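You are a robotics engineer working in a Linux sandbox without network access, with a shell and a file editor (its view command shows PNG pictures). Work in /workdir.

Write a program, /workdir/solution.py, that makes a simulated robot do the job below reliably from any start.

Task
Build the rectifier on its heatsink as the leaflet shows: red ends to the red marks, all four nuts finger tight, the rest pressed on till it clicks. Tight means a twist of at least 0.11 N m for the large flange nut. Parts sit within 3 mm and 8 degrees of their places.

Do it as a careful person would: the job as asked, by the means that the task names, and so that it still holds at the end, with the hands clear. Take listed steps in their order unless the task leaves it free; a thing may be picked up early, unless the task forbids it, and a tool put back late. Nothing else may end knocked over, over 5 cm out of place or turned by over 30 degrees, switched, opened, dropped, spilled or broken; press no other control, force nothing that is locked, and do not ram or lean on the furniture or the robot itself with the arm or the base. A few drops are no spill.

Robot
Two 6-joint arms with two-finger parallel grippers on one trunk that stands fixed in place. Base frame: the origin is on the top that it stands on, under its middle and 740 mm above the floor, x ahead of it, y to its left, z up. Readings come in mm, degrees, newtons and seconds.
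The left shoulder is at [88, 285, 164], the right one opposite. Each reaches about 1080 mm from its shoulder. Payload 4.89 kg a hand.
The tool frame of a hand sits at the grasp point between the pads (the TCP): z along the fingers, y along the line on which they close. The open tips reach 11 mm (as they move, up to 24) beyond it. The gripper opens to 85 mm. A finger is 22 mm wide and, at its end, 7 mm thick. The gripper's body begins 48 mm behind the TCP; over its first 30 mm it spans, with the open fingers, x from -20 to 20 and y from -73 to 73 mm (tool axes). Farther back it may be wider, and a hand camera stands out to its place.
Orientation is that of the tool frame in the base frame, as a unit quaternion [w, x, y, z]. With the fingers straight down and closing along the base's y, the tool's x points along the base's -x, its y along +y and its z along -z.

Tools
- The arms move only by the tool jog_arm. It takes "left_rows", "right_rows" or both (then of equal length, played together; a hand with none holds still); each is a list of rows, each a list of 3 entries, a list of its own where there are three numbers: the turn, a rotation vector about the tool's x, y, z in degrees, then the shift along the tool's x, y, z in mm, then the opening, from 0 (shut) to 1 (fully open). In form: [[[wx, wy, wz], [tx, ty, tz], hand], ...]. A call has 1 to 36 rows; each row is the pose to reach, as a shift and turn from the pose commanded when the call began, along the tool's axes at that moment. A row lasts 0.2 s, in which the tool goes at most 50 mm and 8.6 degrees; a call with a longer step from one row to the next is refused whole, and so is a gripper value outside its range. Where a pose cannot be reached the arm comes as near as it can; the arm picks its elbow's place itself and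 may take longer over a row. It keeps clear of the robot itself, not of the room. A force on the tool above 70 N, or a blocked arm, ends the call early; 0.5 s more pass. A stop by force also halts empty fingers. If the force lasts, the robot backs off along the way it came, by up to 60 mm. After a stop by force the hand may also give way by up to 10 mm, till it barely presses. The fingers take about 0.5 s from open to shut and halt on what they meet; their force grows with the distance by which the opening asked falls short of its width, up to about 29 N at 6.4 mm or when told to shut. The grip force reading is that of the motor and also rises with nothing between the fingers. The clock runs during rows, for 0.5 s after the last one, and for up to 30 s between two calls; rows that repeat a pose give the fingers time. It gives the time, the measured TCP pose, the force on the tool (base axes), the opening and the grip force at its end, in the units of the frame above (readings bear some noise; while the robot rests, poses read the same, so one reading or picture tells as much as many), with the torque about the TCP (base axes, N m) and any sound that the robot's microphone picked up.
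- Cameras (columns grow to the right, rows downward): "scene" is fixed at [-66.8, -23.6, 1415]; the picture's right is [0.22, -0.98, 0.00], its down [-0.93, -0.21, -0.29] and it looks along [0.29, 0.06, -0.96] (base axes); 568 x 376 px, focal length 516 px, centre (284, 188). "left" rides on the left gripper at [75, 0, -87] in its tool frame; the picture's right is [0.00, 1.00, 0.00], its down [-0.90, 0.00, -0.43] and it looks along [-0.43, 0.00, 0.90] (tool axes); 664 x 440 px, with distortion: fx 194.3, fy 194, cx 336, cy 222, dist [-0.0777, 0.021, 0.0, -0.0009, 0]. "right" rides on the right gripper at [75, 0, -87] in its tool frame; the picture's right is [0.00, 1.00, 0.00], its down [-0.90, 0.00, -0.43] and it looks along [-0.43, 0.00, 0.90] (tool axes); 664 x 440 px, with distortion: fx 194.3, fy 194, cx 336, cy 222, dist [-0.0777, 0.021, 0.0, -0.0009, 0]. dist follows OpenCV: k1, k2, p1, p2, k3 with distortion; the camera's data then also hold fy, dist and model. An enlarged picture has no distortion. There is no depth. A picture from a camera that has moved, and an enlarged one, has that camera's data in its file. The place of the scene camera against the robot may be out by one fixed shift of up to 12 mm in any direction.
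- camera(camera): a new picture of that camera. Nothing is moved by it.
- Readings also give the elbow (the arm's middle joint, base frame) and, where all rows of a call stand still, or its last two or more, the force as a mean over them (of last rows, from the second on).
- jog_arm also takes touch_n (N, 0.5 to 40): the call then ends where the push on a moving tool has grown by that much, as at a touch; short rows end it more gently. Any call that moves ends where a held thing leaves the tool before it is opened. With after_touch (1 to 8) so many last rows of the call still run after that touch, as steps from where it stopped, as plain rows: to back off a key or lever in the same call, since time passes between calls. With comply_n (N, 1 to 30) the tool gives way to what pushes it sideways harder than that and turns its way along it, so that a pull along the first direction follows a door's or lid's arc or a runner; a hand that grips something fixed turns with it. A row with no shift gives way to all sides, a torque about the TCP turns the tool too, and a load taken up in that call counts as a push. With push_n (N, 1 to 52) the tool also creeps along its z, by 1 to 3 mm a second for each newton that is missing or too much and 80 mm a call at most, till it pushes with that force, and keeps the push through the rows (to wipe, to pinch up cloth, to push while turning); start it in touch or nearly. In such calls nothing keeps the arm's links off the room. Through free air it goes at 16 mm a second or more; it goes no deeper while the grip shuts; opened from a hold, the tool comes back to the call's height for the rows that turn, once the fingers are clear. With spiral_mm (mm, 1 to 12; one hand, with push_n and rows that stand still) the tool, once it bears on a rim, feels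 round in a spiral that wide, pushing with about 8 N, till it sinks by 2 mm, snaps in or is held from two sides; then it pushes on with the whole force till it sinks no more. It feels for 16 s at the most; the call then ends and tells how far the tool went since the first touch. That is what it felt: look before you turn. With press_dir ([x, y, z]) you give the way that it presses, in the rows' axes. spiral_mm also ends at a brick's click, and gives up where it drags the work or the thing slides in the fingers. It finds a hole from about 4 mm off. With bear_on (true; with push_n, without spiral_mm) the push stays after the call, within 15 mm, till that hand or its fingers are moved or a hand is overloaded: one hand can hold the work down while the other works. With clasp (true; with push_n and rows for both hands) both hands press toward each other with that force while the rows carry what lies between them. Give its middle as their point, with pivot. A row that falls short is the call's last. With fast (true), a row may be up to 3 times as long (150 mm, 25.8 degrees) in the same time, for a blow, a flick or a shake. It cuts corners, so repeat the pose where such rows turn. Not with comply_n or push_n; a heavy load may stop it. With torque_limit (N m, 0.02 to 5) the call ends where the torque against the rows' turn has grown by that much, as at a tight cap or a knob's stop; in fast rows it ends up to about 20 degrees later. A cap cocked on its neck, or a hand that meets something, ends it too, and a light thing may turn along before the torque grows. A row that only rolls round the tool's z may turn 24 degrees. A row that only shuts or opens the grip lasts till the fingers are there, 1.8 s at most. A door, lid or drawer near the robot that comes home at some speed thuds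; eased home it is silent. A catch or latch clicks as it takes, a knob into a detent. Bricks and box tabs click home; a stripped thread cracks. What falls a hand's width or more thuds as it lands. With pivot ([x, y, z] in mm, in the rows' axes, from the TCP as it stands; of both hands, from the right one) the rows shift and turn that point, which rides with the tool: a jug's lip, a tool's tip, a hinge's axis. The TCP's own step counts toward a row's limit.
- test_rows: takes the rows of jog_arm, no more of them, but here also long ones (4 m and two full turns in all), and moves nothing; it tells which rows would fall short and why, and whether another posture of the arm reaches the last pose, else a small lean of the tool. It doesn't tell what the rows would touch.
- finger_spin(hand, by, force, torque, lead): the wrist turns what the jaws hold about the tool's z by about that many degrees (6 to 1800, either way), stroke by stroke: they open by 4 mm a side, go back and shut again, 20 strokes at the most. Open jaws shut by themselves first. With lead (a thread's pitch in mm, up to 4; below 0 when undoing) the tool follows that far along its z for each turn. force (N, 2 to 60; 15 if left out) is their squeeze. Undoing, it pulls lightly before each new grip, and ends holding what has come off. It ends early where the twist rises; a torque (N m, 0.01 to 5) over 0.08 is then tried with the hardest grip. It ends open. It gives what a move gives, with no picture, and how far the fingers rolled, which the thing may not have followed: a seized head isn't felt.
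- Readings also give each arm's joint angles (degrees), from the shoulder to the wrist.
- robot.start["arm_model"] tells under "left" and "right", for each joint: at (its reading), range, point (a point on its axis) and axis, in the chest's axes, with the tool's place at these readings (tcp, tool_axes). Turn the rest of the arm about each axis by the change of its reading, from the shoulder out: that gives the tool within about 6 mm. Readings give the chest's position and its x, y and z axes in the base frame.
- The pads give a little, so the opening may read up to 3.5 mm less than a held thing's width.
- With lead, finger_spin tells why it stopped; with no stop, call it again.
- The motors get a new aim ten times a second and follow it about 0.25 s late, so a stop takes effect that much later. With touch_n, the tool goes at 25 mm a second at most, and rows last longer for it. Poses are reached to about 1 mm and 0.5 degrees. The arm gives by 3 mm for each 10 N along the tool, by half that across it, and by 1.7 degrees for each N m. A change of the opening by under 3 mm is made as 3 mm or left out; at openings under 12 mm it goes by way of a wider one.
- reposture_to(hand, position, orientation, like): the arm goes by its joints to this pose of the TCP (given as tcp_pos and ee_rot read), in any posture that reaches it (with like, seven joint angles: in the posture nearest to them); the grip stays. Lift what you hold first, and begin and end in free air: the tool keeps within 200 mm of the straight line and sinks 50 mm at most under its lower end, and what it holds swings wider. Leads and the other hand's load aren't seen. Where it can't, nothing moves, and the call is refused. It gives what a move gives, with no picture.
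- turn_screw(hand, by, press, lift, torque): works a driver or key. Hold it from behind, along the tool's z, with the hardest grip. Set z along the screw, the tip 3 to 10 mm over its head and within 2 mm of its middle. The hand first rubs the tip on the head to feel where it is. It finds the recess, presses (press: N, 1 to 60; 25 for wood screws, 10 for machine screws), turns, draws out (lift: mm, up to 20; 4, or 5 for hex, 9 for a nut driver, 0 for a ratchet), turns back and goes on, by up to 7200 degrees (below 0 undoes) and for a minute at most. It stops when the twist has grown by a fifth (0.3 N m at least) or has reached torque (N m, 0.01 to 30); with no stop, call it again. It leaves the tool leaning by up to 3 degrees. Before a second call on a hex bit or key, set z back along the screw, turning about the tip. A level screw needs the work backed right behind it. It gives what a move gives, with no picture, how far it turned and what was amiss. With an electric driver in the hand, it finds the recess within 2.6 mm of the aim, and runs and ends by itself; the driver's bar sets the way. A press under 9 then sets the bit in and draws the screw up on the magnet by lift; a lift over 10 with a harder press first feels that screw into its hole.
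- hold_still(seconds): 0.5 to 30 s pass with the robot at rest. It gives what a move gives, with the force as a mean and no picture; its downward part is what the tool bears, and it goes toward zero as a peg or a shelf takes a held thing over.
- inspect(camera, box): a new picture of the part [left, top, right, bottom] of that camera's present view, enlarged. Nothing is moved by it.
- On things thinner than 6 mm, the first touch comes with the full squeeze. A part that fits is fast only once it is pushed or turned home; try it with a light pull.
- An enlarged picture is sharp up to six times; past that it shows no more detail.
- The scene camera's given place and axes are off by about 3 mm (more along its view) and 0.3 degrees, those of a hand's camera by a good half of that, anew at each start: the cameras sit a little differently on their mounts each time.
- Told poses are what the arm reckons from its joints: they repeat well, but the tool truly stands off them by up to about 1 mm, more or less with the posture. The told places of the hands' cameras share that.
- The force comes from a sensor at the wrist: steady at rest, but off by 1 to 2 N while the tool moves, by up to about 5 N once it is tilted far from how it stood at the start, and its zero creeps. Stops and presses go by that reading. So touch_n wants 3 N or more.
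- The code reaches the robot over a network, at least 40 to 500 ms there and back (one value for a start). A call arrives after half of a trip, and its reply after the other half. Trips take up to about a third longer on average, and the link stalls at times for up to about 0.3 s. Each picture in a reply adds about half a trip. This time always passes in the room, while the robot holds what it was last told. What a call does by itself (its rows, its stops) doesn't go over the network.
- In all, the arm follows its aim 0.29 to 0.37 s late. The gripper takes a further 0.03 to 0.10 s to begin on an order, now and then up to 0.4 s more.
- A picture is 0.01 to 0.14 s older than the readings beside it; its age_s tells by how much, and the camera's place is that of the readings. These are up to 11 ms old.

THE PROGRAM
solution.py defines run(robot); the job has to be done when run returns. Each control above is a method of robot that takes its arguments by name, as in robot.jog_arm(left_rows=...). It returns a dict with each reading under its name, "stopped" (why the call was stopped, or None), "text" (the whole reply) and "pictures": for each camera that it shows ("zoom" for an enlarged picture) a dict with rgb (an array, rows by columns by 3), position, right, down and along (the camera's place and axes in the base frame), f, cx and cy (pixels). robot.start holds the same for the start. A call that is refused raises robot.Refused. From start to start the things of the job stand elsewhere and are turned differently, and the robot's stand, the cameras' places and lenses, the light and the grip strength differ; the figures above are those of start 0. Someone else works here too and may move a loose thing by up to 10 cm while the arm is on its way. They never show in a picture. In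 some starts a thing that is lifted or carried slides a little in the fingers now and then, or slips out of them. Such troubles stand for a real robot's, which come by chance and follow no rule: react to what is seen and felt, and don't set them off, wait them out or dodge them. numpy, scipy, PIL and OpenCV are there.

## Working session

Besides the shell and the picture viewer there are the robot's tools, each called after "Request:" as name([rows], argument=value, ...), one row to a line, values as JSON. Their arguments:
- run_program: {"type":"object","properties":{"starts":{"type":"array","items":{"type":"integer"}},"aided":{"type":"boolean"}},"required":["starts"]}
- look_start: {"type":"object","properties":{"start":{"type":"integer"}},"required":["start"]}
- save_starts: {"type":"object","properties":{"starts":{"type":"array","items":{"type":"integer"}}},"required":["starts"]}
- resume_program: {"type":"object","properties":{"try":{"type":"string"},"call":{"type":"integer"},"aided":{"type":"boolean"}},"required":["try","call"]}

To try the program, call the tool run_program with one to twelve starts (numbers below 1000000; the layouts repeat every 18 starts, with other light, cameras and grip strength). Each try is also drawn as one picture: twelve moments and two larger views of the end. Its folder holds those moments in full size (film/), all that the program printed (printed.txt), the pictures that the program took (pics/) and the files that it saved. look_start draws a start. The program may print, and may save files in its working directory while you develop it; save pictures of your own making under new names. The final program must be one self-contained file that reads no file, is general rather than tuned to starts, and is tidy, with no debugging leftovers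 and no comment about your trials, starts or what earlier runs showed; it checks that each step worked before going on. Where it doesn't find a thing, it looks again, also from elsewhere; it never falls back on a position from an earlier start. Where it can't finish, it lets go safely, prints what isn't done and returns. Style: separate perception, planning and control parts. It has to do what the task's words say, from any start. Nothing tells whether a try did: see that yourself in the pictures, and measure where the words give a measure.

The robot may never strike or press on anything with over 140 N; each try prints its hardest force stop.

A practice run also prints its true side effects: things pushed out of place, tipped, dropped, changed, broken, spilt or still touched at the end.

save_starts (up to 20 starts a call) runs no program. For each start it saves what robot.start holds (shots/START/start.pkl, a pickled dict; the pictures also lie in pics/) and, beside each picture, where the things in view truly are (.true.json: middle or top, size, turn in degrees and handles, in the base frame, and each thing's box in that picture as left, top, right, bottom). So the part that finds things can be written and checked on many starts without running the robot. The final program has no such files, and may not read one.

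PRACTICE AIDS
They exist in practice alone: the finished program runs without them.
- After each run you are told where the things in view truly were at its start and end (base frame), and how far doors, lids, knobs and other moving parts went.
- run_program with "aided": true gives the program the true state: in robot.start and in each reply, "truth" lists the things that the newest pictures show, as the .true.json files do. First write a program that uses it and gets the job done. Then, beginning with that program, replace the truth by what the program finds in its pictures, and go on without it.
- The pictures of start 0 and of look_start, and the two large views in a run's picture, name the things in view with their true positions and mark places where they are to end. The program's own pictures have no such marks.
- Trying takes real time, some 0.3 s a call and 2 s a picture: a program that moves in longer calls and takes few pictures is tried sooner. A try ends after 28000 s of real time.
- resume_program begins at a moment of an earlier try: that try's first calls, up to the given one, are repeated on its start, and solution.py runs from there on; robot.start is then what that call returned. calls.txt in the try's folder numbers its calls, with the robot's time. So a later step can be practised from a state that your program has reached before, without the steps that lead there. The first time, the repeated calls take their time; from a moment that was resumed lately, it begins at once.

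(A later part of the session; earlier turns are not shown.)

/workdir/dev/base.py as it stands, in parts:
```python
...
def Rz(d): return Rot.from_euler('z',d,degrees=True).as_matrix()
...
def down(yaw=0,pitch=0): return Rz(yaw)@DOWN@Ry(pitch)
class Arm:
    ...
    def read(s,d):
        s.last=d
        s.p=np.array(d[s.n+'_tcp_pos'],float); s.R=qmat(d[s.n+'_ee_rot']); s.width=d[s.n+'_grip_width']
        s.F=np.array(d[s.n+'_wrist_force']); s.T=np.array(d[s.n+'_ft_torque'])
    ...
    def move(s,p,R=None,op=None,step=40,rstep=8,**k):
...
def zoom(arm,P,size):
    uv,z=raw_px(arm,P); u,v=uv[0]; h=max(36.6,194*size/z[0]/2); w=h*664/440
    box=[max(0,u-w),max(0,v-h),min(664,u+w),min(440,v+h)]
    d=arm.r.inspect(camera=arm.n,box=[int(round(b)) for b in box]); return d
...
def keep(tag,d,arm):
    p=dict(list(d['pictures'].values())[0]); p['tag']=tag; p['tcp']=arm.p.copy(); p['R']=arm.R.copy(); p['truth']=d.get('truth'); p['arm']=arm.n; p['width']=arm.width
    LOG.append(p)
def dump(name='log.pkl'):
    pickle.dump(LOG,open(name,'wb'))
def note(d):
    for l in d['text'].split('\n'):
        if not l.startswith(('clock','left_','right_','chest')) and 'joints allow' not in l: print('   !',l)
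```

View /workdir/v/a.png

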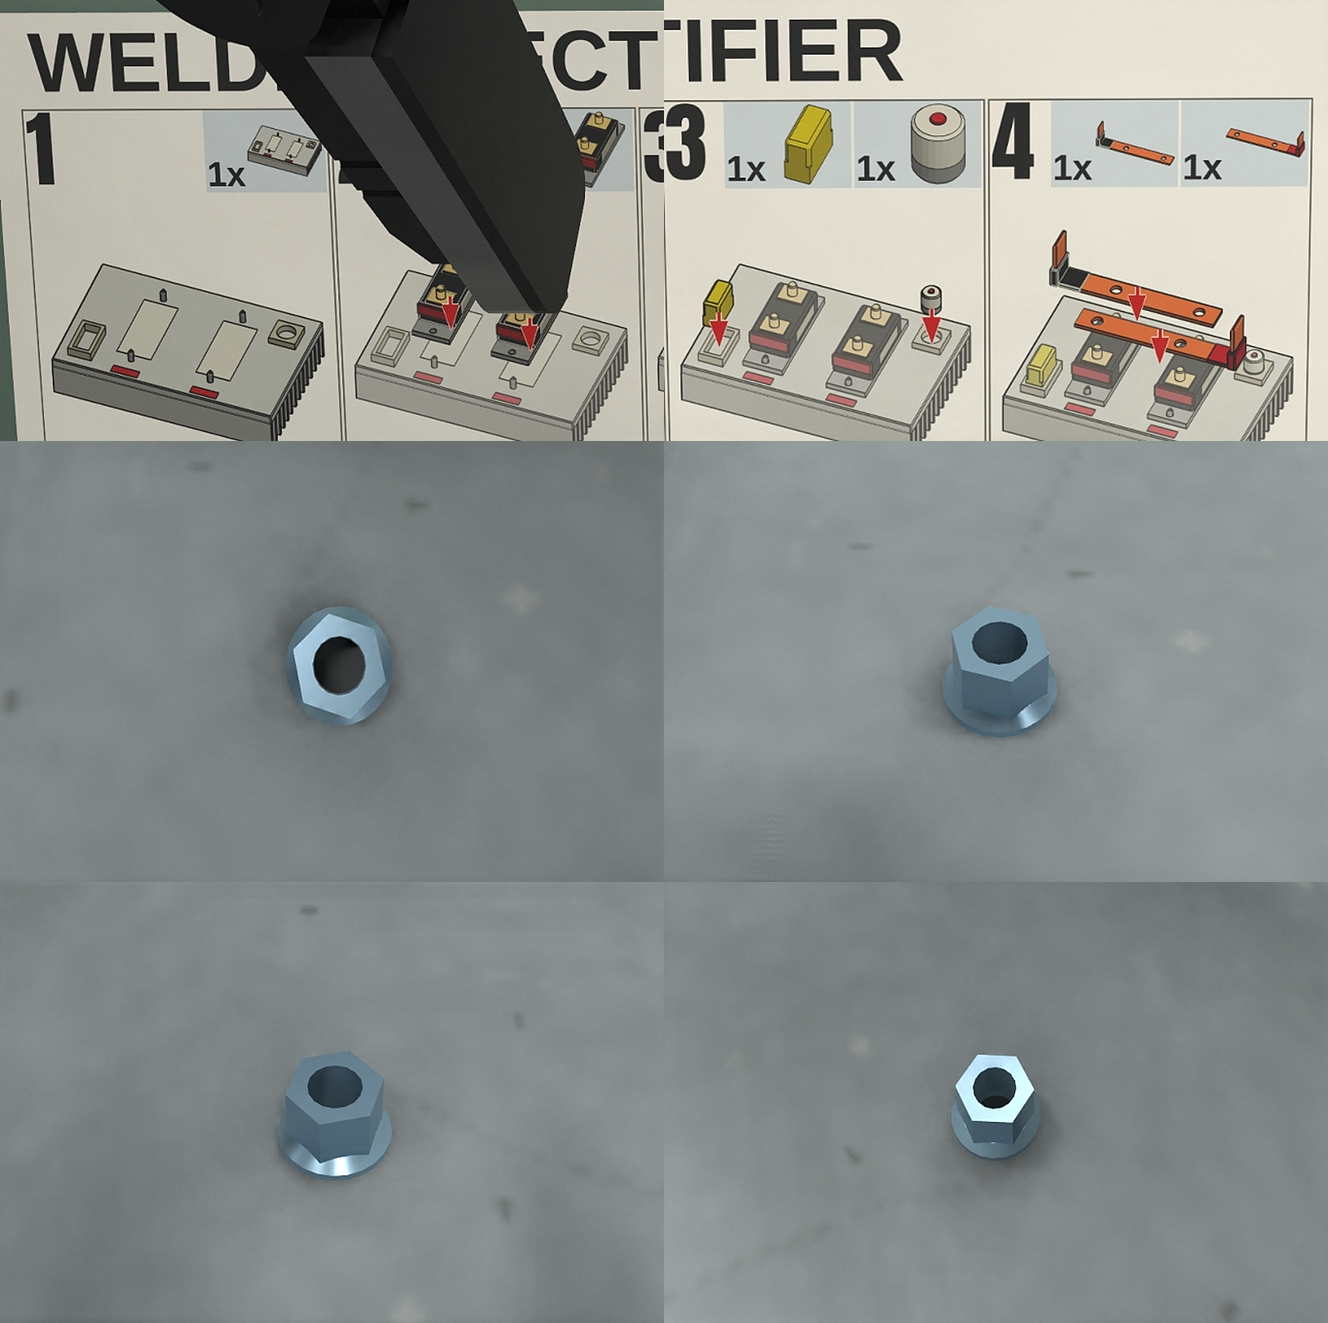

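View /workdir/v/b.png

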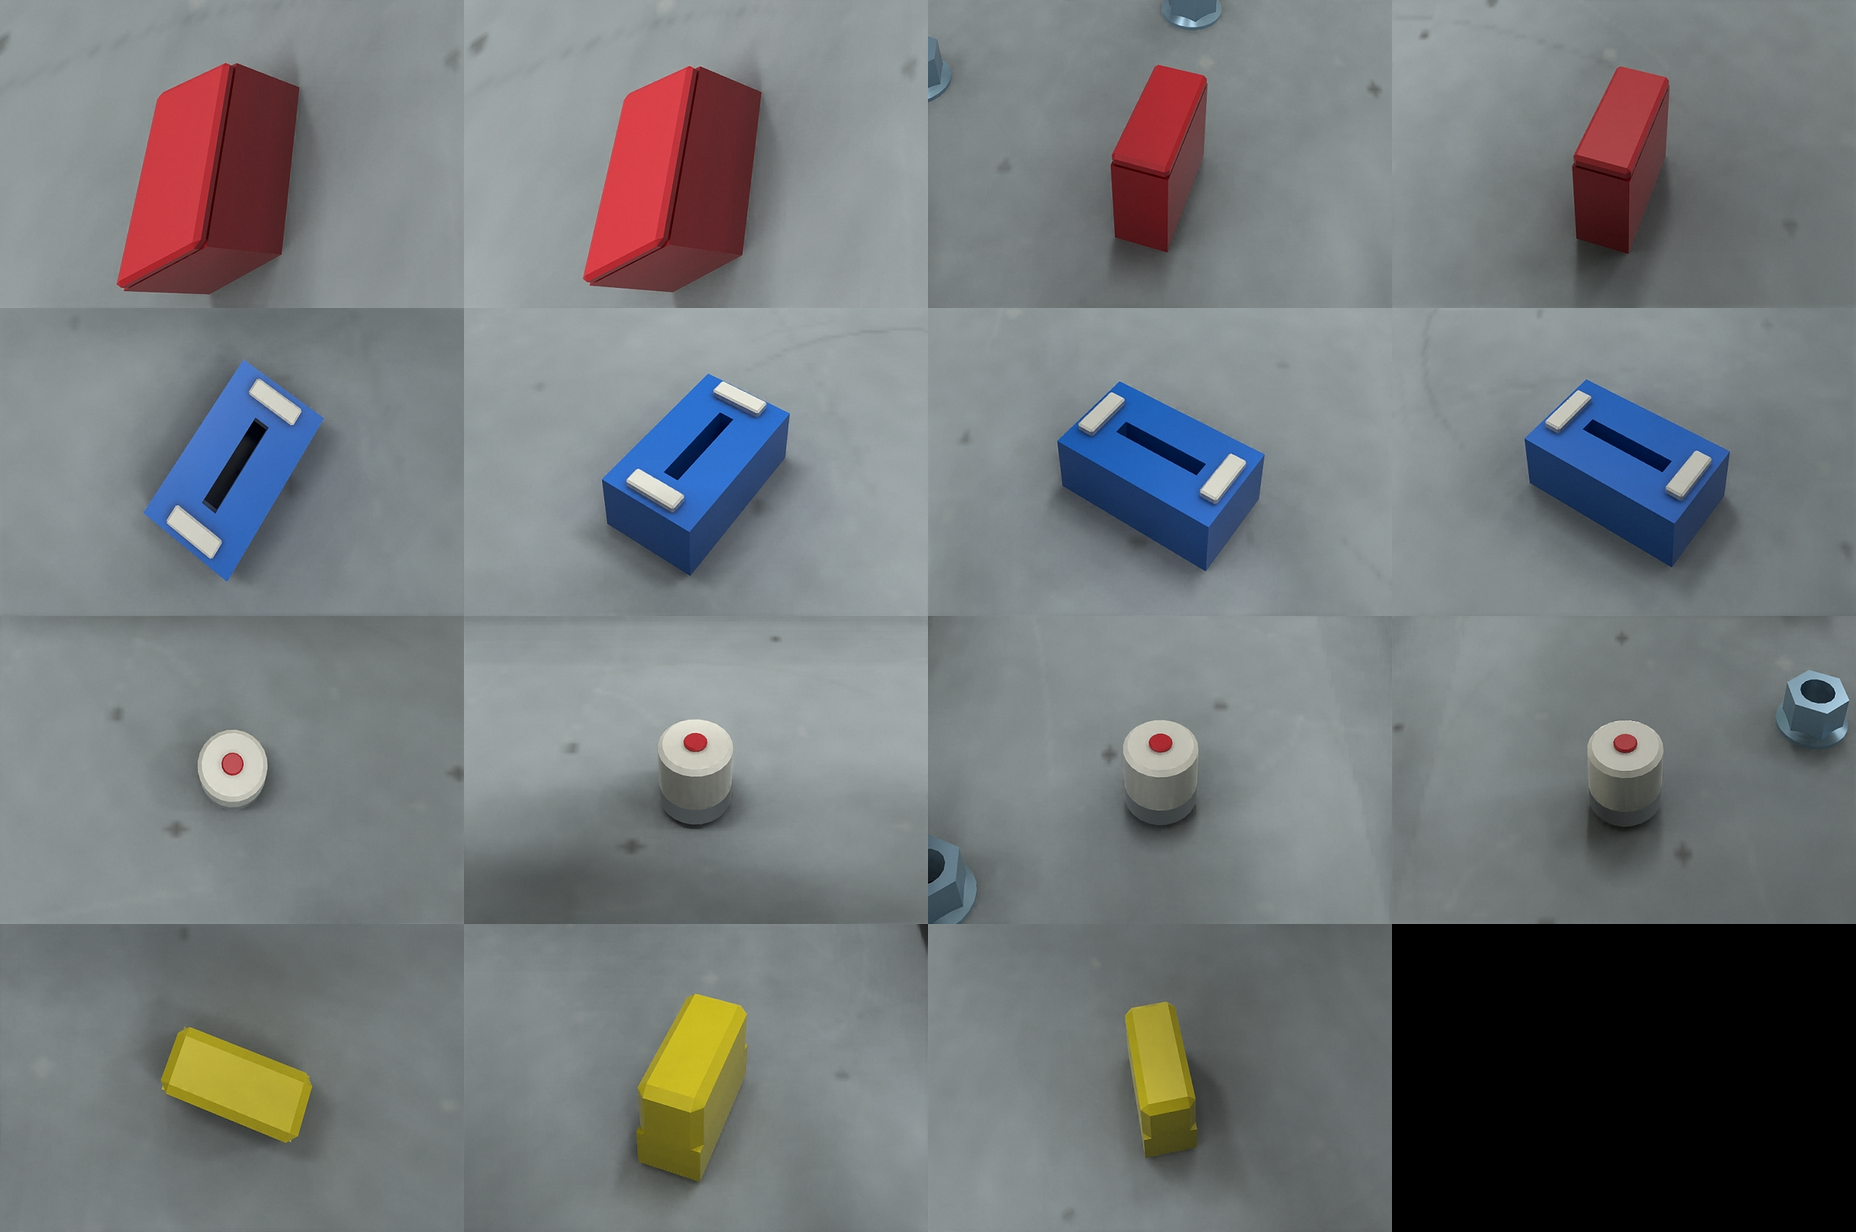

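```bash
cd /workdir; cat >> dev/base.py <<'EOF'

def ik(side,p,R,flip=False):
    s=1 if side=='right' else -1
    M=np.diag([1.,s,1.]); p=M@p; zt=M@R[:,2]; xt=M@R[:,0]
    w=p-242*zt-np.array([60,-420,164.]); rho=math.hypot(w[0],w[1])
    if rho<135: return None
    th=math.atan2(w[1],w[0])-math.asin(134/rho)
    u=np.array([math.cos(th),math.sin(th),0]); v=np.array([-u[1],u[0],0]); z=np.array([0,0,1.])
    de=-math.asin(np.clip(zt@v,-1,1)); n=(zt+v*math.sin(de))/math.cos(de)
    ph=math.atan2(-n@u,-n[2]); q6=90+math.degrees(de)
    if flip: ph-=math.pi; q6=-q6
    a=math.cos(ph)*u-math.sin(ph)*z
    w1=w-100*a; r,h=w1@u,w1[2]; c=(r*r+h*h-425**2-392**2)/(2*425*392)
    if abs(c)>1: return None
    q4=math.acos(c); q2=math.atan2(r,h)-math.atan2(392*math.sin(q4),425+392*c)
    q7=math.atan2(np.cross(-a,xt)@zt,-a@xt)
    return np.array([math.degrees(th),math.degrees(q2),0,math.degrees(q4),math.degrees(q2+q4-ph),q6,math.degrees(q7)])
def go(arm,p,R,op=None,**k):
    """straight line; the roll goes the way that the last joint allows"""
    p=np.array(p,float); q1=ik(arm.n,p,R); q0=np.array(arm.last[arm.n+'_joint angles'])
    if q1 is None: print('no ik',p); return arm.last
    s=1 if arm.n=='right' else -1
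    want=s*((q1[6]-q0[6])-(q1[0]-q0[0]))   # about tool z
    if abs(want)>120:
        Rm=Rz(-want/2)@arm.R
        arm.move((arm.p+p)/2,Rm,op)
    return arm.move(p,R,op,**k)
EOF
cat dev/base.py > solution.py; cat >> solution.py <<'EOF'
def run(robot):
    R=Arm(robot,'right'); L=Arm(robot,'left')
    print(ik('right',R.p,R.R),robot.start['right_joint angles'],ik('left',L.p,L.R),robot.start['left_joint angles'])
    note(go(L,[350,750,400],down(40)))
    parts={'blink':(460,41,15,110),'module':(164,-39,18,90),'sink':(315,25,50,190)}
    for n,(x,y,z,sz) in parts.items():
        for yaw,pitch,back,h in [(0,0,-75,90),(0,-25,10,70),(90,-25,10,70),(90,0,-75,70),(-90,0,-75,70),(-90,-25,10,70),(135,-30,10,60)]:
            if n=='module' and yaw==0 and pitch: continue
            Rt=down(yaw,pitch); p=np.array([x,y,h+z+20])-Rz(yaw)@np.array([back,0,0])
            if n in('blink',) and back<0 and yaw==0: p[0]-=30
            q=ik('right',p,Rt)
            if q is None or abs(q[6])>172: print('skip',n,yaw,q); continue
            note(go(R,[p[0],p[1],max(p[2],150)],Rt))
            note(go(R,p,Rt)); e0=R.p-p
            R.read(robot.hold_still(seconds=0.5)); e1=R.p-p
            R.read(robot.hold_still(seconds=1.0)); e2=R.p-p
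            print(n,yaw,pitch,e0.round(1),e1.round(1),e2.round(1),(q-R.last['right_joint angles']).round(1))
            keep(n,zoom(R,(x,y,z),sz),R)
            if n=='sink' and yaw in(0,90):
                for P in [(270,100,52),(270,-30,52),(355,-40,52)]: keep(n,zoom(R,P,80),R)
            if n=='blink' and pitch:
                keep(n,zoom(R,(x+40,y-50,20),50),R)
            dump()
    note(go(R,[330,-100,250],down(0,20)))
    keep('stand',robot.camera(camera='right'),R)
    keep('stand',zoom(R,(0,0,60),300),R)
    note(go(R,[250,-150,300],down(-30,30)))
    keep('stand',robot.camera(camera='right'),R)
    keep('stand',zoom(R,(0,0,60),300),R)
    note(go(R,[380,-120,150],down(0,0)))
    for op in [1,0.6,0.4,0.2,0.0]:
        d=R.move(R.p,R.R,op); print(op,R.width,d['right_finger_force'])
        R.read(robot.hold_still(seconds=0.5))
        keep('fing',zoom(R,R.p+R.R@[0,0,-5],50+op*40),R)
    dump()
    for tgt in [(20,-60,60),(100,0,60),(123,535,20),(188,409,20)]:
        d=robot.test_rows(right_rows=[[[0,0,0],list(R.R.T@(np.array(tgt)-R.p)),0.5]]); print(tgt,d)
EOF
```

```text
(no output)
```

Request:
run_program(starts=[1], aided=true)

```text
start 1: the program ran to its end; ended at 224 s after 152 calls; force stops 1, the hardest at 70 N; side effects: none; picture: runs/005_start1/film.png
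truly, at the start (base frame, mm): red sleeved link middle [450.0, 380.0, 21.0], turned -165.0 degrees; black sleeved link middle [460.0, 41.0, 21.0], turned -52.0 degrees; diode module middle [164.0, -39.0, 18.0], turned 166.0 degrees; large flange nut middle [316.0, -302.0, 6.0], turned 135.0 degrees; large flange nut middle [383.0, -271.0, 6.0], turned 64.0 degrees; diode module middle [273.0, 334.0, 18.0], turned -24.0 degrees; large flange nut middle [308.0, 171.0, 6.0], turned 85.0 degrees; large flange nut middle [476.0, -224.0, 6.0], turned 20.0 degrees; terminal boot middle [357.0, -179.0, 14.0], turned -108.0 degrees; current sensor middle [159.0, -273.0, 9.0], turned -101.0 degrees; thermal switch middle [264.0, -257.0, 10.0], turned -146.0 degrees; snubber capacitor middle [217.0, -295.0, 13.0], turned -173.0 degrees; leaflet middle [629.0, 3.0, 133.0], turned -90.0 degrees; link rest middle [410.0, 260.0, 7.0], turned -90.0 degrees; finned heatsink middle [315.0, 25.0, 33.0], turned -90.0 degrees
truly, at the end (base frame, mm): red sleeved link middle [450.0, 380.0, 21.0], turned -165.0 degrees; black sleeved link middle [460.0, 41.0, 21.0], turned -52.0 degrees; diode module middle [164.0, -39.0, 18.0], turned 166.0 degrees; large flange nut middle [316.0, -302.0, 6.0], turned 135.0 degrees; large flange nut middle [383.0, -271.0, 6.0], turned 64.0 degrees; diode module middle [273.0, 334.0, 18.0], turned -24.0 degrees; large flange nut middle [308.0, 171.0, 6.0], turned 85.0 degrees; large flange nut middle [476.0, -224.0, 6.0], turned 20.0 degrees; terminal boot middle [357.0, -179.0, 14.0], turned -108.0 degrees; current sensor middle [159.0, -273.0, 9.0], turned -101.0 degrees; thermal switch middle [264.0, -257.0, 10.0], turned -146.0 degrees; snubber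 capacitor middle [217.0, -295.0, 13.0], turned -173.0 degrees; finned heatsink middle [315.0, 25.0, 33.0], turned -90.0 degrees; leaflet middle [629.0, 3.0, 133.0], turned -90.0 degrees; link rest middle [410.0, 260.0, 7.0], turned -90.0 degrees
20) {'stopped': None, 'text': 'right hand would fall short: row 1 (row 1: the arm would meet the other arm; short by 178.0 mm and 0.0 degrees; no clear posture reaches the last pose from here)', 'right hand would fall short': 'row 1 (row 1: the arm would meet the other arm; short by 178.0 mm and 0.0 degrees; no clear posture reaches the last pose from here)', 'truth': [{'name': 'red sleeved link', 'centre': [450.0, 380.0, 21.0], 'size': [140.0, 24.0, 42.0], 'yaw': -165.0, 'tilt': 0, 'foot_top_z': [0.0, 42.0]}, {'name': 'black sleeved link', 'centre': [460.0, 41.0, 21.0], 'size': [140.0, 24.0, 42.0], 'yaw': -52.0, 'tilt': 0, 'foot_top_z': [0.0, 42.0]}, {'name': 'diode module', 'centre': [164.0, -39.0, 18.0], 'size': [34.0, 94.0, 36.0], 'yaw': 166.0, 'tilt': 0, 'foot_top_z': [0.0, 37.0]}, {'name': 'large flange nut', 'centre': [316.0, -302.0, 6.0], 'size': [18.0, 18.0, 11.0], 'yaw': 135.0, 'tilt': 0, 'foot_top_z': [0.0, 11.0]}, {'name': 'large flange nut', 'centre': [383.0, -271.0, 6.0], 'size': [18.0, 18.0, 11.0], 'yaw': 64.0, 'tilt': 0, 'foot_top_z': [0.0, 11.0]}, {'name': 'diode module', 'centre': [273.0, 334.0, 18.0], 'size': [34.0, 94.0, 36.0], 'yaw': -24.0, 'tilt': 0, 'foot_top_z': [0.0, 37.0]}, {'name': 'large flange nut', 'centre': [308.0, 171.0, 6.0], 'size': [18.0, 18.0, 11.0], 'yaw': 85.0, 'tilt': 0, 'foot_top_z': [0.0, 11.0]}, {'name': 'large flange nut', 'centre': [476.0, -224.0, 6.0], 'size': [18.0, 18.0, 11.0], 'yaw': 20.0, 'tilt': 0, 'foot_top_z': [0.0, 11.0]}, {'name': 'terminal boot', 'centre': [357.0, -179.0, 14.0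], 'size': [12.0, 28.0, 28.0], 'yaw': -108.0, 'tilt': 0, 'foot_top_z': [0.0, 28.0]}, {'name': 'current sensor', 'centre': [159.0, -273.0, 9.0], 'size': [22.0, 38.0, 17.0], 'yaw': -101.0, 'tilt': 0, 'foot_top_z': [0.0, 17.0]}, {'name': 'thermal switch', 'centre': [264.0, -257.0, 10.0], 'size': [16.0, 16.0, 19.0], 'yaw': -146.0, 'tilt': 0, 'foot_top_z': [0.0, 19.0]}, {'name': 'snubber capacitor', 'centre': [217.0, -295.0, 13.0], 'size': [14.0, 31.0, 26.0], 'yaw': -173.0, 'tilt': 0, 'foot_top_z': [0.0, 26.0]}, {'name': 'finned heatsink', 'centre': [315.0, 25.0, 33.0], 'size': [200.0, 130.0, 49.0], 'yaw': -90.0, 'tilt': 0, 'foot_top_z': [8.0, 57.0]}, {'name': 'leaflet', 'centre': [629.0, 3.0, 133.0], 'size': [420.0, 193.0, 265.0], 'yaw': -90.0, 'tilt': 0, 'foot_top_z': [0.0, 265.0]}, {'name': 'link rest', 'centre': [410.0, 260.0, 7.0], 'size': [102.0, 100.0, 14.0], 'yaw': -90.0, 'tilt': 0, 'foot_top_z': [0.0, 14.0]}], 'pictures': {}}
```

```bash
cd /workdir; ls runs runs/005*
```

```text
runs:
002_start4
003_start4
004_start4
005_start1

runs/005_start1:
calls.txt
film
film.png
log.pkl
pics
printed.txt
solution.py
```

```bash
cd /workdir; cut -c1-330 runs/005_start1/printed.txt; cat > dev/ml.py <<'EOF'
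import sys,pickle,numpy as np
from PIL import Image,ImageDraw
def sheet(pics,out,cols=4,scale=0.7,rot=True,labels=None):
    w,h=int(664*scale),int(441*scale)
    W=Image.new('RGB',(w*cols,h*((len(pics)+cols-1)//cols)))
    for k,p in enumerate(pics):
        im=Image.fromarray(p['rgb'] if isinstance(p,dict) else p)
        if rot: im=im.rotate(180)
        s=min(w/im.width,h/im.height); im=im.resize((int(im.width*s),int(im.height*s)),Image.LANCZOS)
        ImageDraw.Draw(im).text((3,3),str(labels[k]) if labels else str(k),fill=(255,255,0))
        W.paste(im,((k%cols)*w,(k//cols)*h))
    W.save(out)
if __name__=='__main__':
    L=pickle.load(open(sys.argv[1],'rb')); idx=[i for i,p in enumerate(L) if any(p['tag'].startswith(t) for t in sys.argv[2].split(','))]
    sheet([L[i] for i in idx],sys.argv[3],int(sys.argv[4]),float(sys.argv[5]),labels=[f"{i} {L[i]['tag']}" for i in idx])
EOF
python3 dev/ml.py runs/005_start1/log.pkl blink,module v/a.png 4 0.7; python3 dev/ml.py runs/005_start1/log.pkl stand,fing v/b.png 3 0.7
```

```text
[13.22085774  4.1714955   0.         94.14127493 98.31277043 90.
 13.22085774] [13.2, 4.2, 0.0, 94.1, 98.3, 90.0, 13.3] [ 7.52030304 -1.95746041  0.         96.17868614 94.10761986 89.98500256
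  7.52028818] [7.6, -2.0, 0.0, 96.2, 94.2, 90.0, 7.6]
   ! stops so far: 1, the hardest at 70 N
   ! stopped in row 14 (left hand): the force on the tool passed its limit at 70 N (the readings are from after the stop); the commanded pose is now the measured one
   ! stops so far: 1, the hardest at 70 N
   ! stops so far: 1, the hardest at 70 N
blink 0 0 [ 0.4 -0.1  0.3] [ 0.3 -0.1  0.4] [ 0.3 -0.1  0.3] [ 0.  -0.   0.   0.   0.   0.  -0.1]
   ! stops so far: 1, the hardest at 70 N
   ! stops so far: 1, the hardest at 70 N
blink 0 -25 [ 0.6  0.6 -0.6] [ 0.5  0.6 -0.7] [ 0.5  0.6 -0.7] [-0.  -0.2  0.   0.2  0.1 -0.1 -0.4]
   ! stops so far: 1, the hardest at 70 N
   ! stops so far: 1, the hardest at 70 N
blink 90 -25 [ 0.3  0.1 -0.3] [ 0.1  0.1 -0.4] [ 0.1  0.1 -0.4] [ 0.1  0.   0.  -0.1 -0.1  0.2  0.1]
   ! stops so far: 1, the hardest at 70 N
   ! stops so far: 1, the hardest at 70 N
blink 90 0 [ 0.1 -0.2 -0.8] [ 0.1 -0.2 -0.8] [ 0.1 -0.2 -0.8] [ 0.  -0.   0.  -0.2 -0.2  0.1 -0.2]
   ! stops so far: 1, the hardest at 70 N
   ! stops so far: 1, the hardest at 70 N
blink -90 0 [-0.4  0.   0.3] [-0.4 -0.1  0.3] [-0.4 -0.1  0.3] [-0.1  0.   0.   0.2  0.4 -0.1 -0.1]
   ! stops so far: 1, the hardest at 70 N
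   ! stops so far: 1, the hardest at 70 N
blink -90 -25 [ 0.2  0.1 -0.4] [ 0.1  0.  -0.3] [ 0.   0.  -0.3] [ 0.  -0.2  0.   0.3  0.4  0.2 -0.2]
   ! stops so far: 1, the hardest at 70 N
   ! stops so far: 1, the hardest at 70 N
blink 135 -30 [-0.1  0.2 -0.3] [-0.1  0.2 -0.2] [-0.1  0.2 -0.2] [-0.1 -0.   0.   0.1  0.1 -0.2 -0.1]
   ! stops so far: 1, the hardest at 70 N
   ! stops so far: 1, the hardest at 70 N
module 0 0 [-0.6  0.2 -0.3] [-0.5  0.2 -0.1] [-0.5  0.2 -0.1] [-0.   0.1  0.  -0.2 -0.4  0.1 -0. ]
   ! stops so far: 1, the hardest at 70 N
   ! stops so far: 1, the hardest at 70 N
module 90 -25 [-0.3 -0.1  0.3] [-0.4  0.2  0.2] [-0.4  0.2  0.2] [0.  0.1 0.  0.  0.1 0.1 0.2]
   ! stops so far: 1, the hardest at 70 N
   ! stops so far: 1, the hardest at 70 N
module 90 0 [ 0.2  0.1 -0.3] [ 0.2  0.1 -0.2] [ 0.2  0.1 -0.2] [ 0.  -0.   0.  -0.1 -0.1 -0.1  0.1]
   ! stops so far: 1, the hardest at 70 N
   ! stops so far: 1, the hardest at 70 N
module -90 0 [ 0.3 -0.2 -0.4] [ 0.4 -0.2 -0.2] [ 0.4 -0.2 -0.2] [-0.1 -0.1  0.   0.  -0.1 -0.2  0. ]
   ! stops so far: 1, the hardest at 70 N
   ! stops so far: 1, the hardest at 70 N
module -90 -25 [ 0.1 -0.2 -0.3] [ 0.1 -0.1 -0.2] [ 0.1 -0.1 -0.2] [-0.  -0.1  0.   0.1  0.1 -0.   0.1]
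   ! stops so far: 1, the hardest at 70 N
   ! stops so far: 1, the hardest at 70 N
module 135 -30 [-0.5 -0.5 -0.3] [-0.3 -0.4 -0.1] [-0.3 -0.4 -0.1] [ 0.   0.2  0.  -0.2 -0.2  0.  -0.1]
   ! stops so far: 1, the hardest at 70 N
   ! stops so far: 1, the hardest at 70 N
sink 0 0 [0.5 0.4 0.4] [0.5 0.4 0.4] [0.5 0.4 0.4] [ 0.1 -0.1  0.   0.3  0.4  0.2  0. ]
   ! stops so far: 1, the hardest at 70 N
   ! stops so far: 1, the hardest at 70 N
sink 0 -25 [-0.4  0.6  0.1] [-0.3  0.5  0.2] [-0.3  0.5  0.2] [-0.1 -0.   0.  -0.  -0.2 -0.2 -0.1]
   ! stops so far: 1, the hardest at 70 N
   ! stops so far: 1, the hardest at 70 N
sink 90 -25 [ 0.1  0.1 -0.4] [ 0.1  0.2 -0.4] [ 0.1  0.2 -0.4] [ 0.1 -0.1  0.  -0.1 -0.2  0.2  0. ]
   ! stops so far: 1, the hardest at 70 N
   ! stops so far: 1, the hardest at 70 N
sink 90 0 [0.5 0.2 0.7] [0.5 0.2 0.6] [0.5 0.2 0.6] [-0.   0.   0.  -0.  -0.1 -0.1 -0. ]
   ! stops so far: 1, the hardest at 70 N
   ! stops so far: 1, the hardest at 70 N
sink -90 0 [-0.6 -0.4  0.4] [-0.7 -0.4  0.4] [-0.7 -0.4  0.4] [-0.2 -0.   0.   0.1  0.3 -0.3 -0.1]
   ! stops so far: 1, the hardest at 70 N
   ! stops so far: 1, the hardest at 70 N
sink -90 -25 [ 0.2 -0.6 -0.2] [ 0.2 -0.5 -0.2] [ 0.2 -0.5 -0.2] [ 0.1  0.1  0.  -0.1 -0.3  0.   0.4]
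   ! stops so far: 1, the hardest at 70 N
   ! stops so far: 1, the hardest at 70 N
sink 135 -30 [ 0.4 -0.  -0.3] [ 0.4 -0.  -0.2] [ 0.4 -0.  -0.2] [-0.  -0.1  0.  -0.  -0.1 -0.1 -0.1]
   ! stops so far: 1, the hardest at 70 N
   ! stops so far: 1, the hardest at 70 N
   ! stops so far: 1, the hardest at 70 N
1 85.0 0.1
0.6 51.1 0.1
0.4 33.9 0.0
0.2 17.1 0.0
0.0 0.0 21.8
(20, -60, 60) {'stopped': None, 'text': "right hand would fall short: row 1 (row 1: the arm would meet the robot's body; short by 16.0 mm and 0.0 degrees; no clear posture reaches the last pose from here)", 'right hand would fall short': "row 1 (row 1: the arm would meet the robot's body; short by 16.0 mm and 0.0 degrees; no cle
(100, 0, 60) {'stopped': None, 'text': 'every row is in reach', 'every row is in reach': '', 'truth': [{'name': 'red sleeved link', 'centre': [450.0, 380.0, 21.0], 'size': [140.0, 24.0, 42.0], 'yaw': -165.0, 'tilt': 0, 'foot_top_z': [0.0, 42.0]}, {'name': 'black sleeved link', 'centre': [460.0, 41.0, 21.0], 'size': [140.0, 24.0,
(123, 535, 20) {'stopped': None, 'text': 'right hand would fall short: row 1 (row 1: the arm would meet the other arm; short by 327.0 mm and 0.0 degrees; no clear posture reaches the last pose from here)', 'right hand would fall short': 'row 1 (row 1: the arm would meet the other arm; short by 327.0 mm and 0.0 degrees; no clear 
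(188, 409, 20) {'stopped': None, 'text': 'right hand would fall short: row 1 (row 1: the arm would meet the other arm; short by 178.0 mm and 0.0 degrees; no clear posture reaches the last pose from here)', 'right hand would fall short': 'row 1 (row 1: the arm would meet the other arm; short by 178.0 mm and 0.0 degrees; no clear 
```

View /workdir/v/a.png

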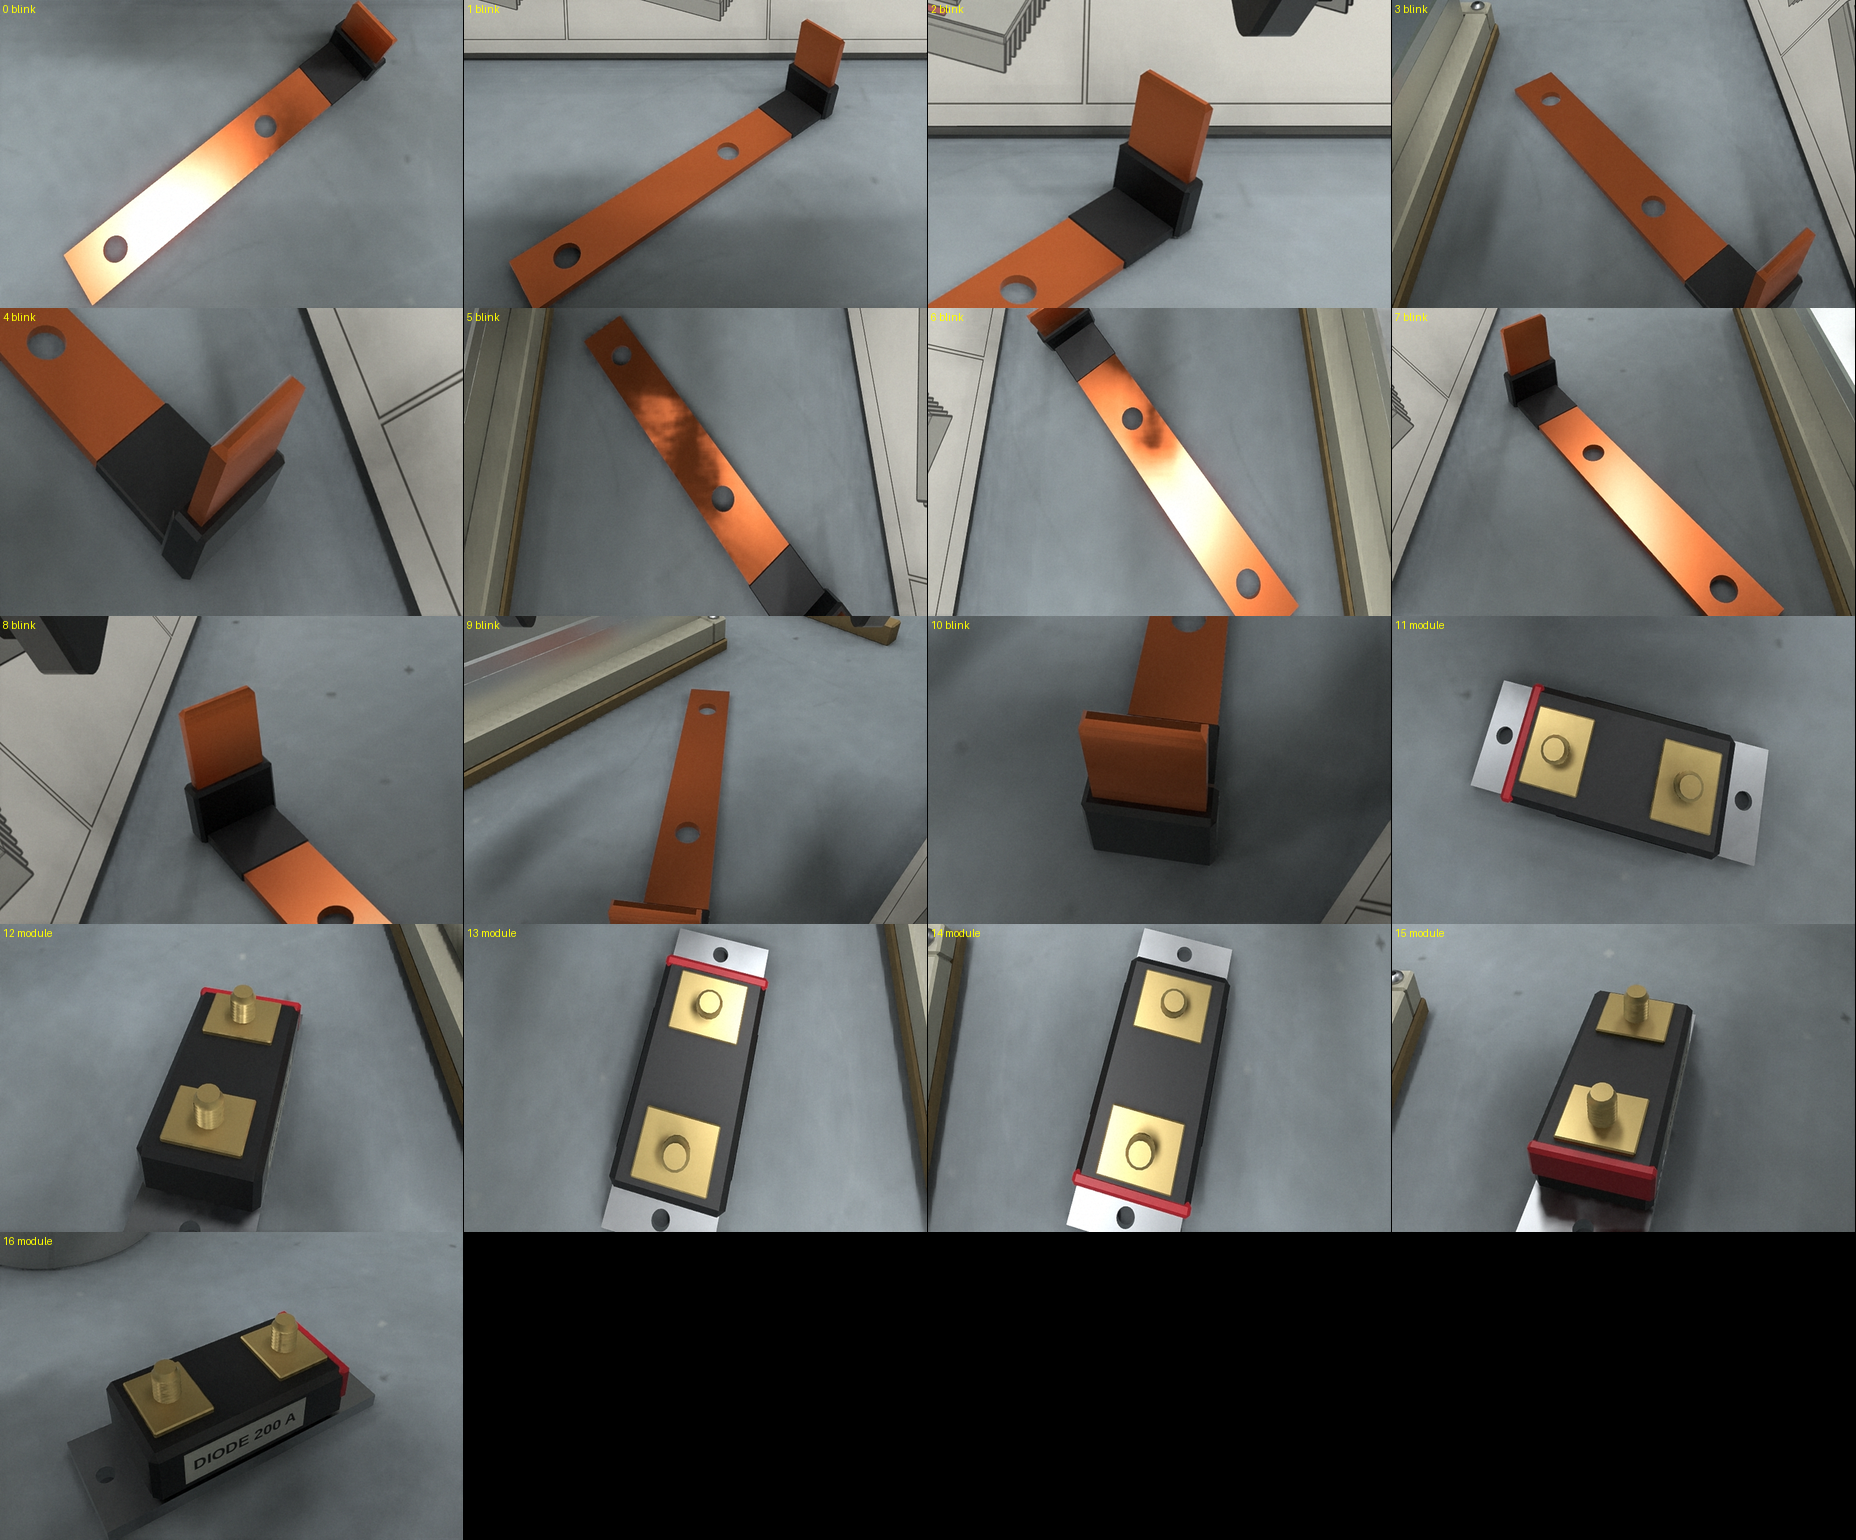

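View /workdir/v/b.png

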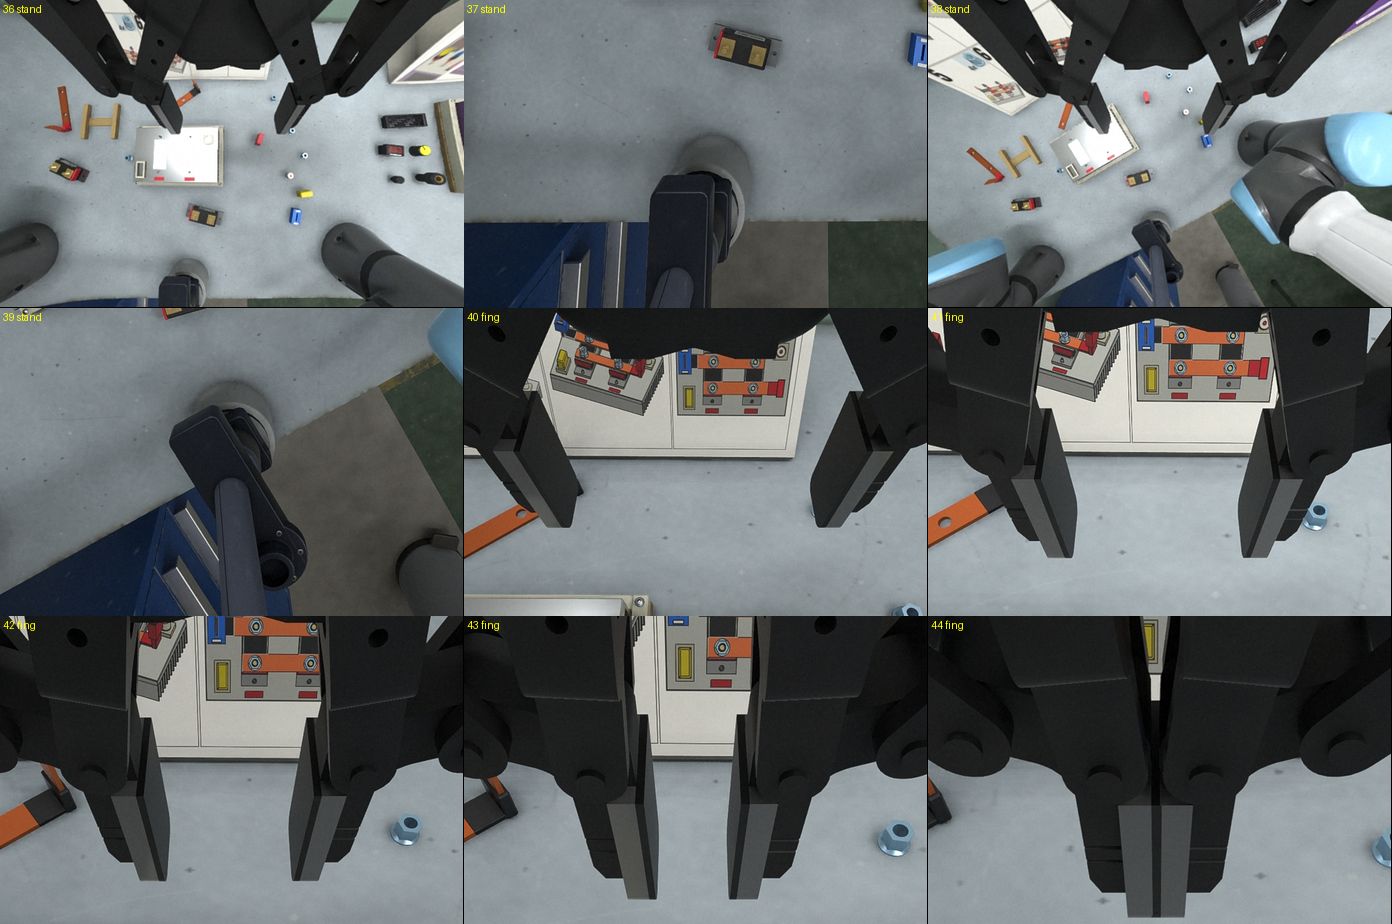

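```bash
cd /workdir; ls runs/005_start1/film; python3 dev/ml.py runs/005_start1/log.pkl sink v/b.png 5 0.5; python3 -c "
import pickle
from PIL import Image
import glob
f=sorted(glob.glob('runs/005_start1/film/*'))
print(f)
ims=[Image.fromarray(pickle.load(open(f'shots/{s}/start.pkl','rb'))['pictures']['left']['rgb']).rotate(180) for s in (0,9,4,8)]
W=Image.new('RGB',(1328,880))
for k,i in enumerate(ims): W.paste(i,((k%2)*664,(k//2)*440))
W.save('v/a.png')
"
```

```text
00_0s.png
01_18s.png
02_31s.png
03_49s.png
04_70s.png
05_88s.png
06_102s.png
07_122s.png
08_149s.png
09_177s.png
10_201s.png
11_224s.png
['runs/005_start1/film/00_0s.png', 'runs/005_start1/film/01_18s.png', 'runs/005_start1/film/02_31s.png', 'runs/005_start1/film/03_49s.png', 'runs/005_start1/film/04_70s.png', 'runs/005_start1/film/05_88s.png', 'runs/005_start1/film/06_102s.png', 'runs/005_start1/film/07_122s.png', 'runs/005_start1/film/08_149s.png', 'runs/005_start1/film/09_177s.png', 'runs/005_start1/film/10_201s.png', 'runs/005_start1/film/11_224s.png']
```

View /workdir/v/a.png

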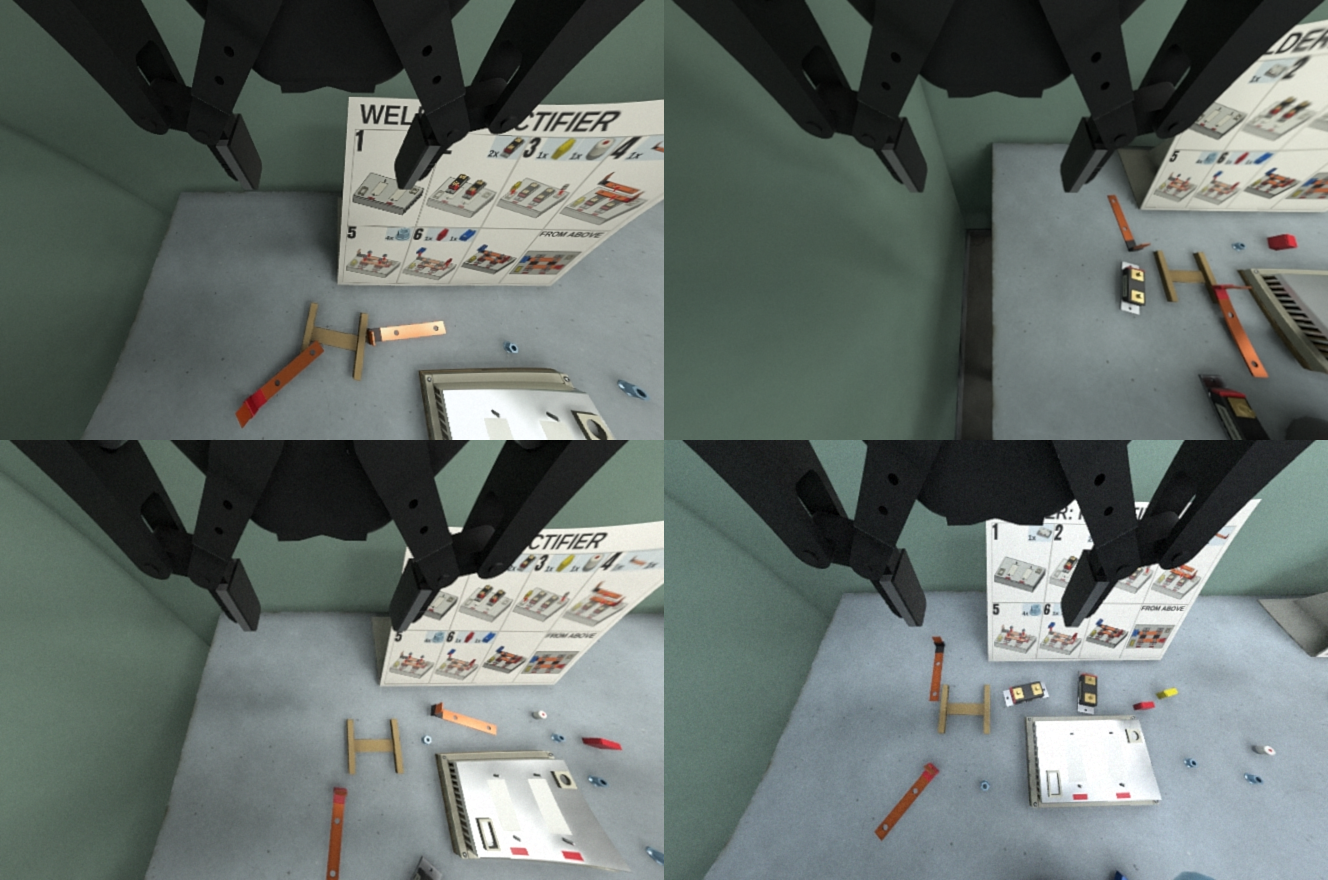

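Request:
save_starts(starts=[18,19,20,21,22,23,24,25,26,27,28,29,30,31,32,33,34,35])

```text
shots/18: start.pkl, pics/000_scene.true.json, pics/000_right.true.json, pics/000_left.true.json
shots/19: start.pkl, pics/000_scene.true.json, pics/000_right.true.json, pics/000_left.true.json
shots/20: start.pkl, pics/000_scene.true.json, pics/000_right.true.json, pics/000_left.true.json
shots/21: start.pkl, pics/000_scene.true.json, pics/000_right.true.json, pics/000_left.true.json
shots/22: start.pkl, pics/000_scene.true.json, pics/000_right.true.json, pics/000_left.true.json
shots/23: start.pkl, pics/000_scene.true.json, pics/000_right.true.json, pics/000_left.true.json
shots/24: start.pkl, pics/000_scene.true.json, pics/000_right.true.json, pics/000_left.true.json
shots/25: start.pkl, pics/000_scene.true.json, pics/000_right.true.json, pics/000_left.true.json
shots/26: start.pkl, pics/000_scene.true.json, pics/000_right.true.json, pics/000_left.true.json
shots/27: start.pkl, pics/000_scene.true.json, pics/000_right.true.json, pics/000_left.true.json
shots/28: start.pkl, pics/000_scene.true.json, pics/000_right.true.json, pics/000_left.true.json
shots/29: start.pkl, pics/000_scene.true.json, pics/000_right.true.json, pics/000_left.true.json
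shots/30: start.pkl, pics/000_scene.true.json, pics/000_right.true.json, pics/000_left.true.json
shots/31: start.pkl, pics/000_scene.true.json, pics/000_right.true.json, pics/000_left.true.json
shots/32: start.pkl, pics/000_scene.true.json, pics/000_right.true.json, pics/000_left.true.json
shots/33: start.pkl, pics/000_scene.true.json, pics/000_right.true.json, pics/000_left.true.json
shots/34: start.pkl, pics/000_scene.true.json, pics/000_right.true.json, pics/000_left.true.json
shots/35: start.pkl, pics/000_scene.true.json, pics/000_right.true.json, pics/000_left.true.json
```

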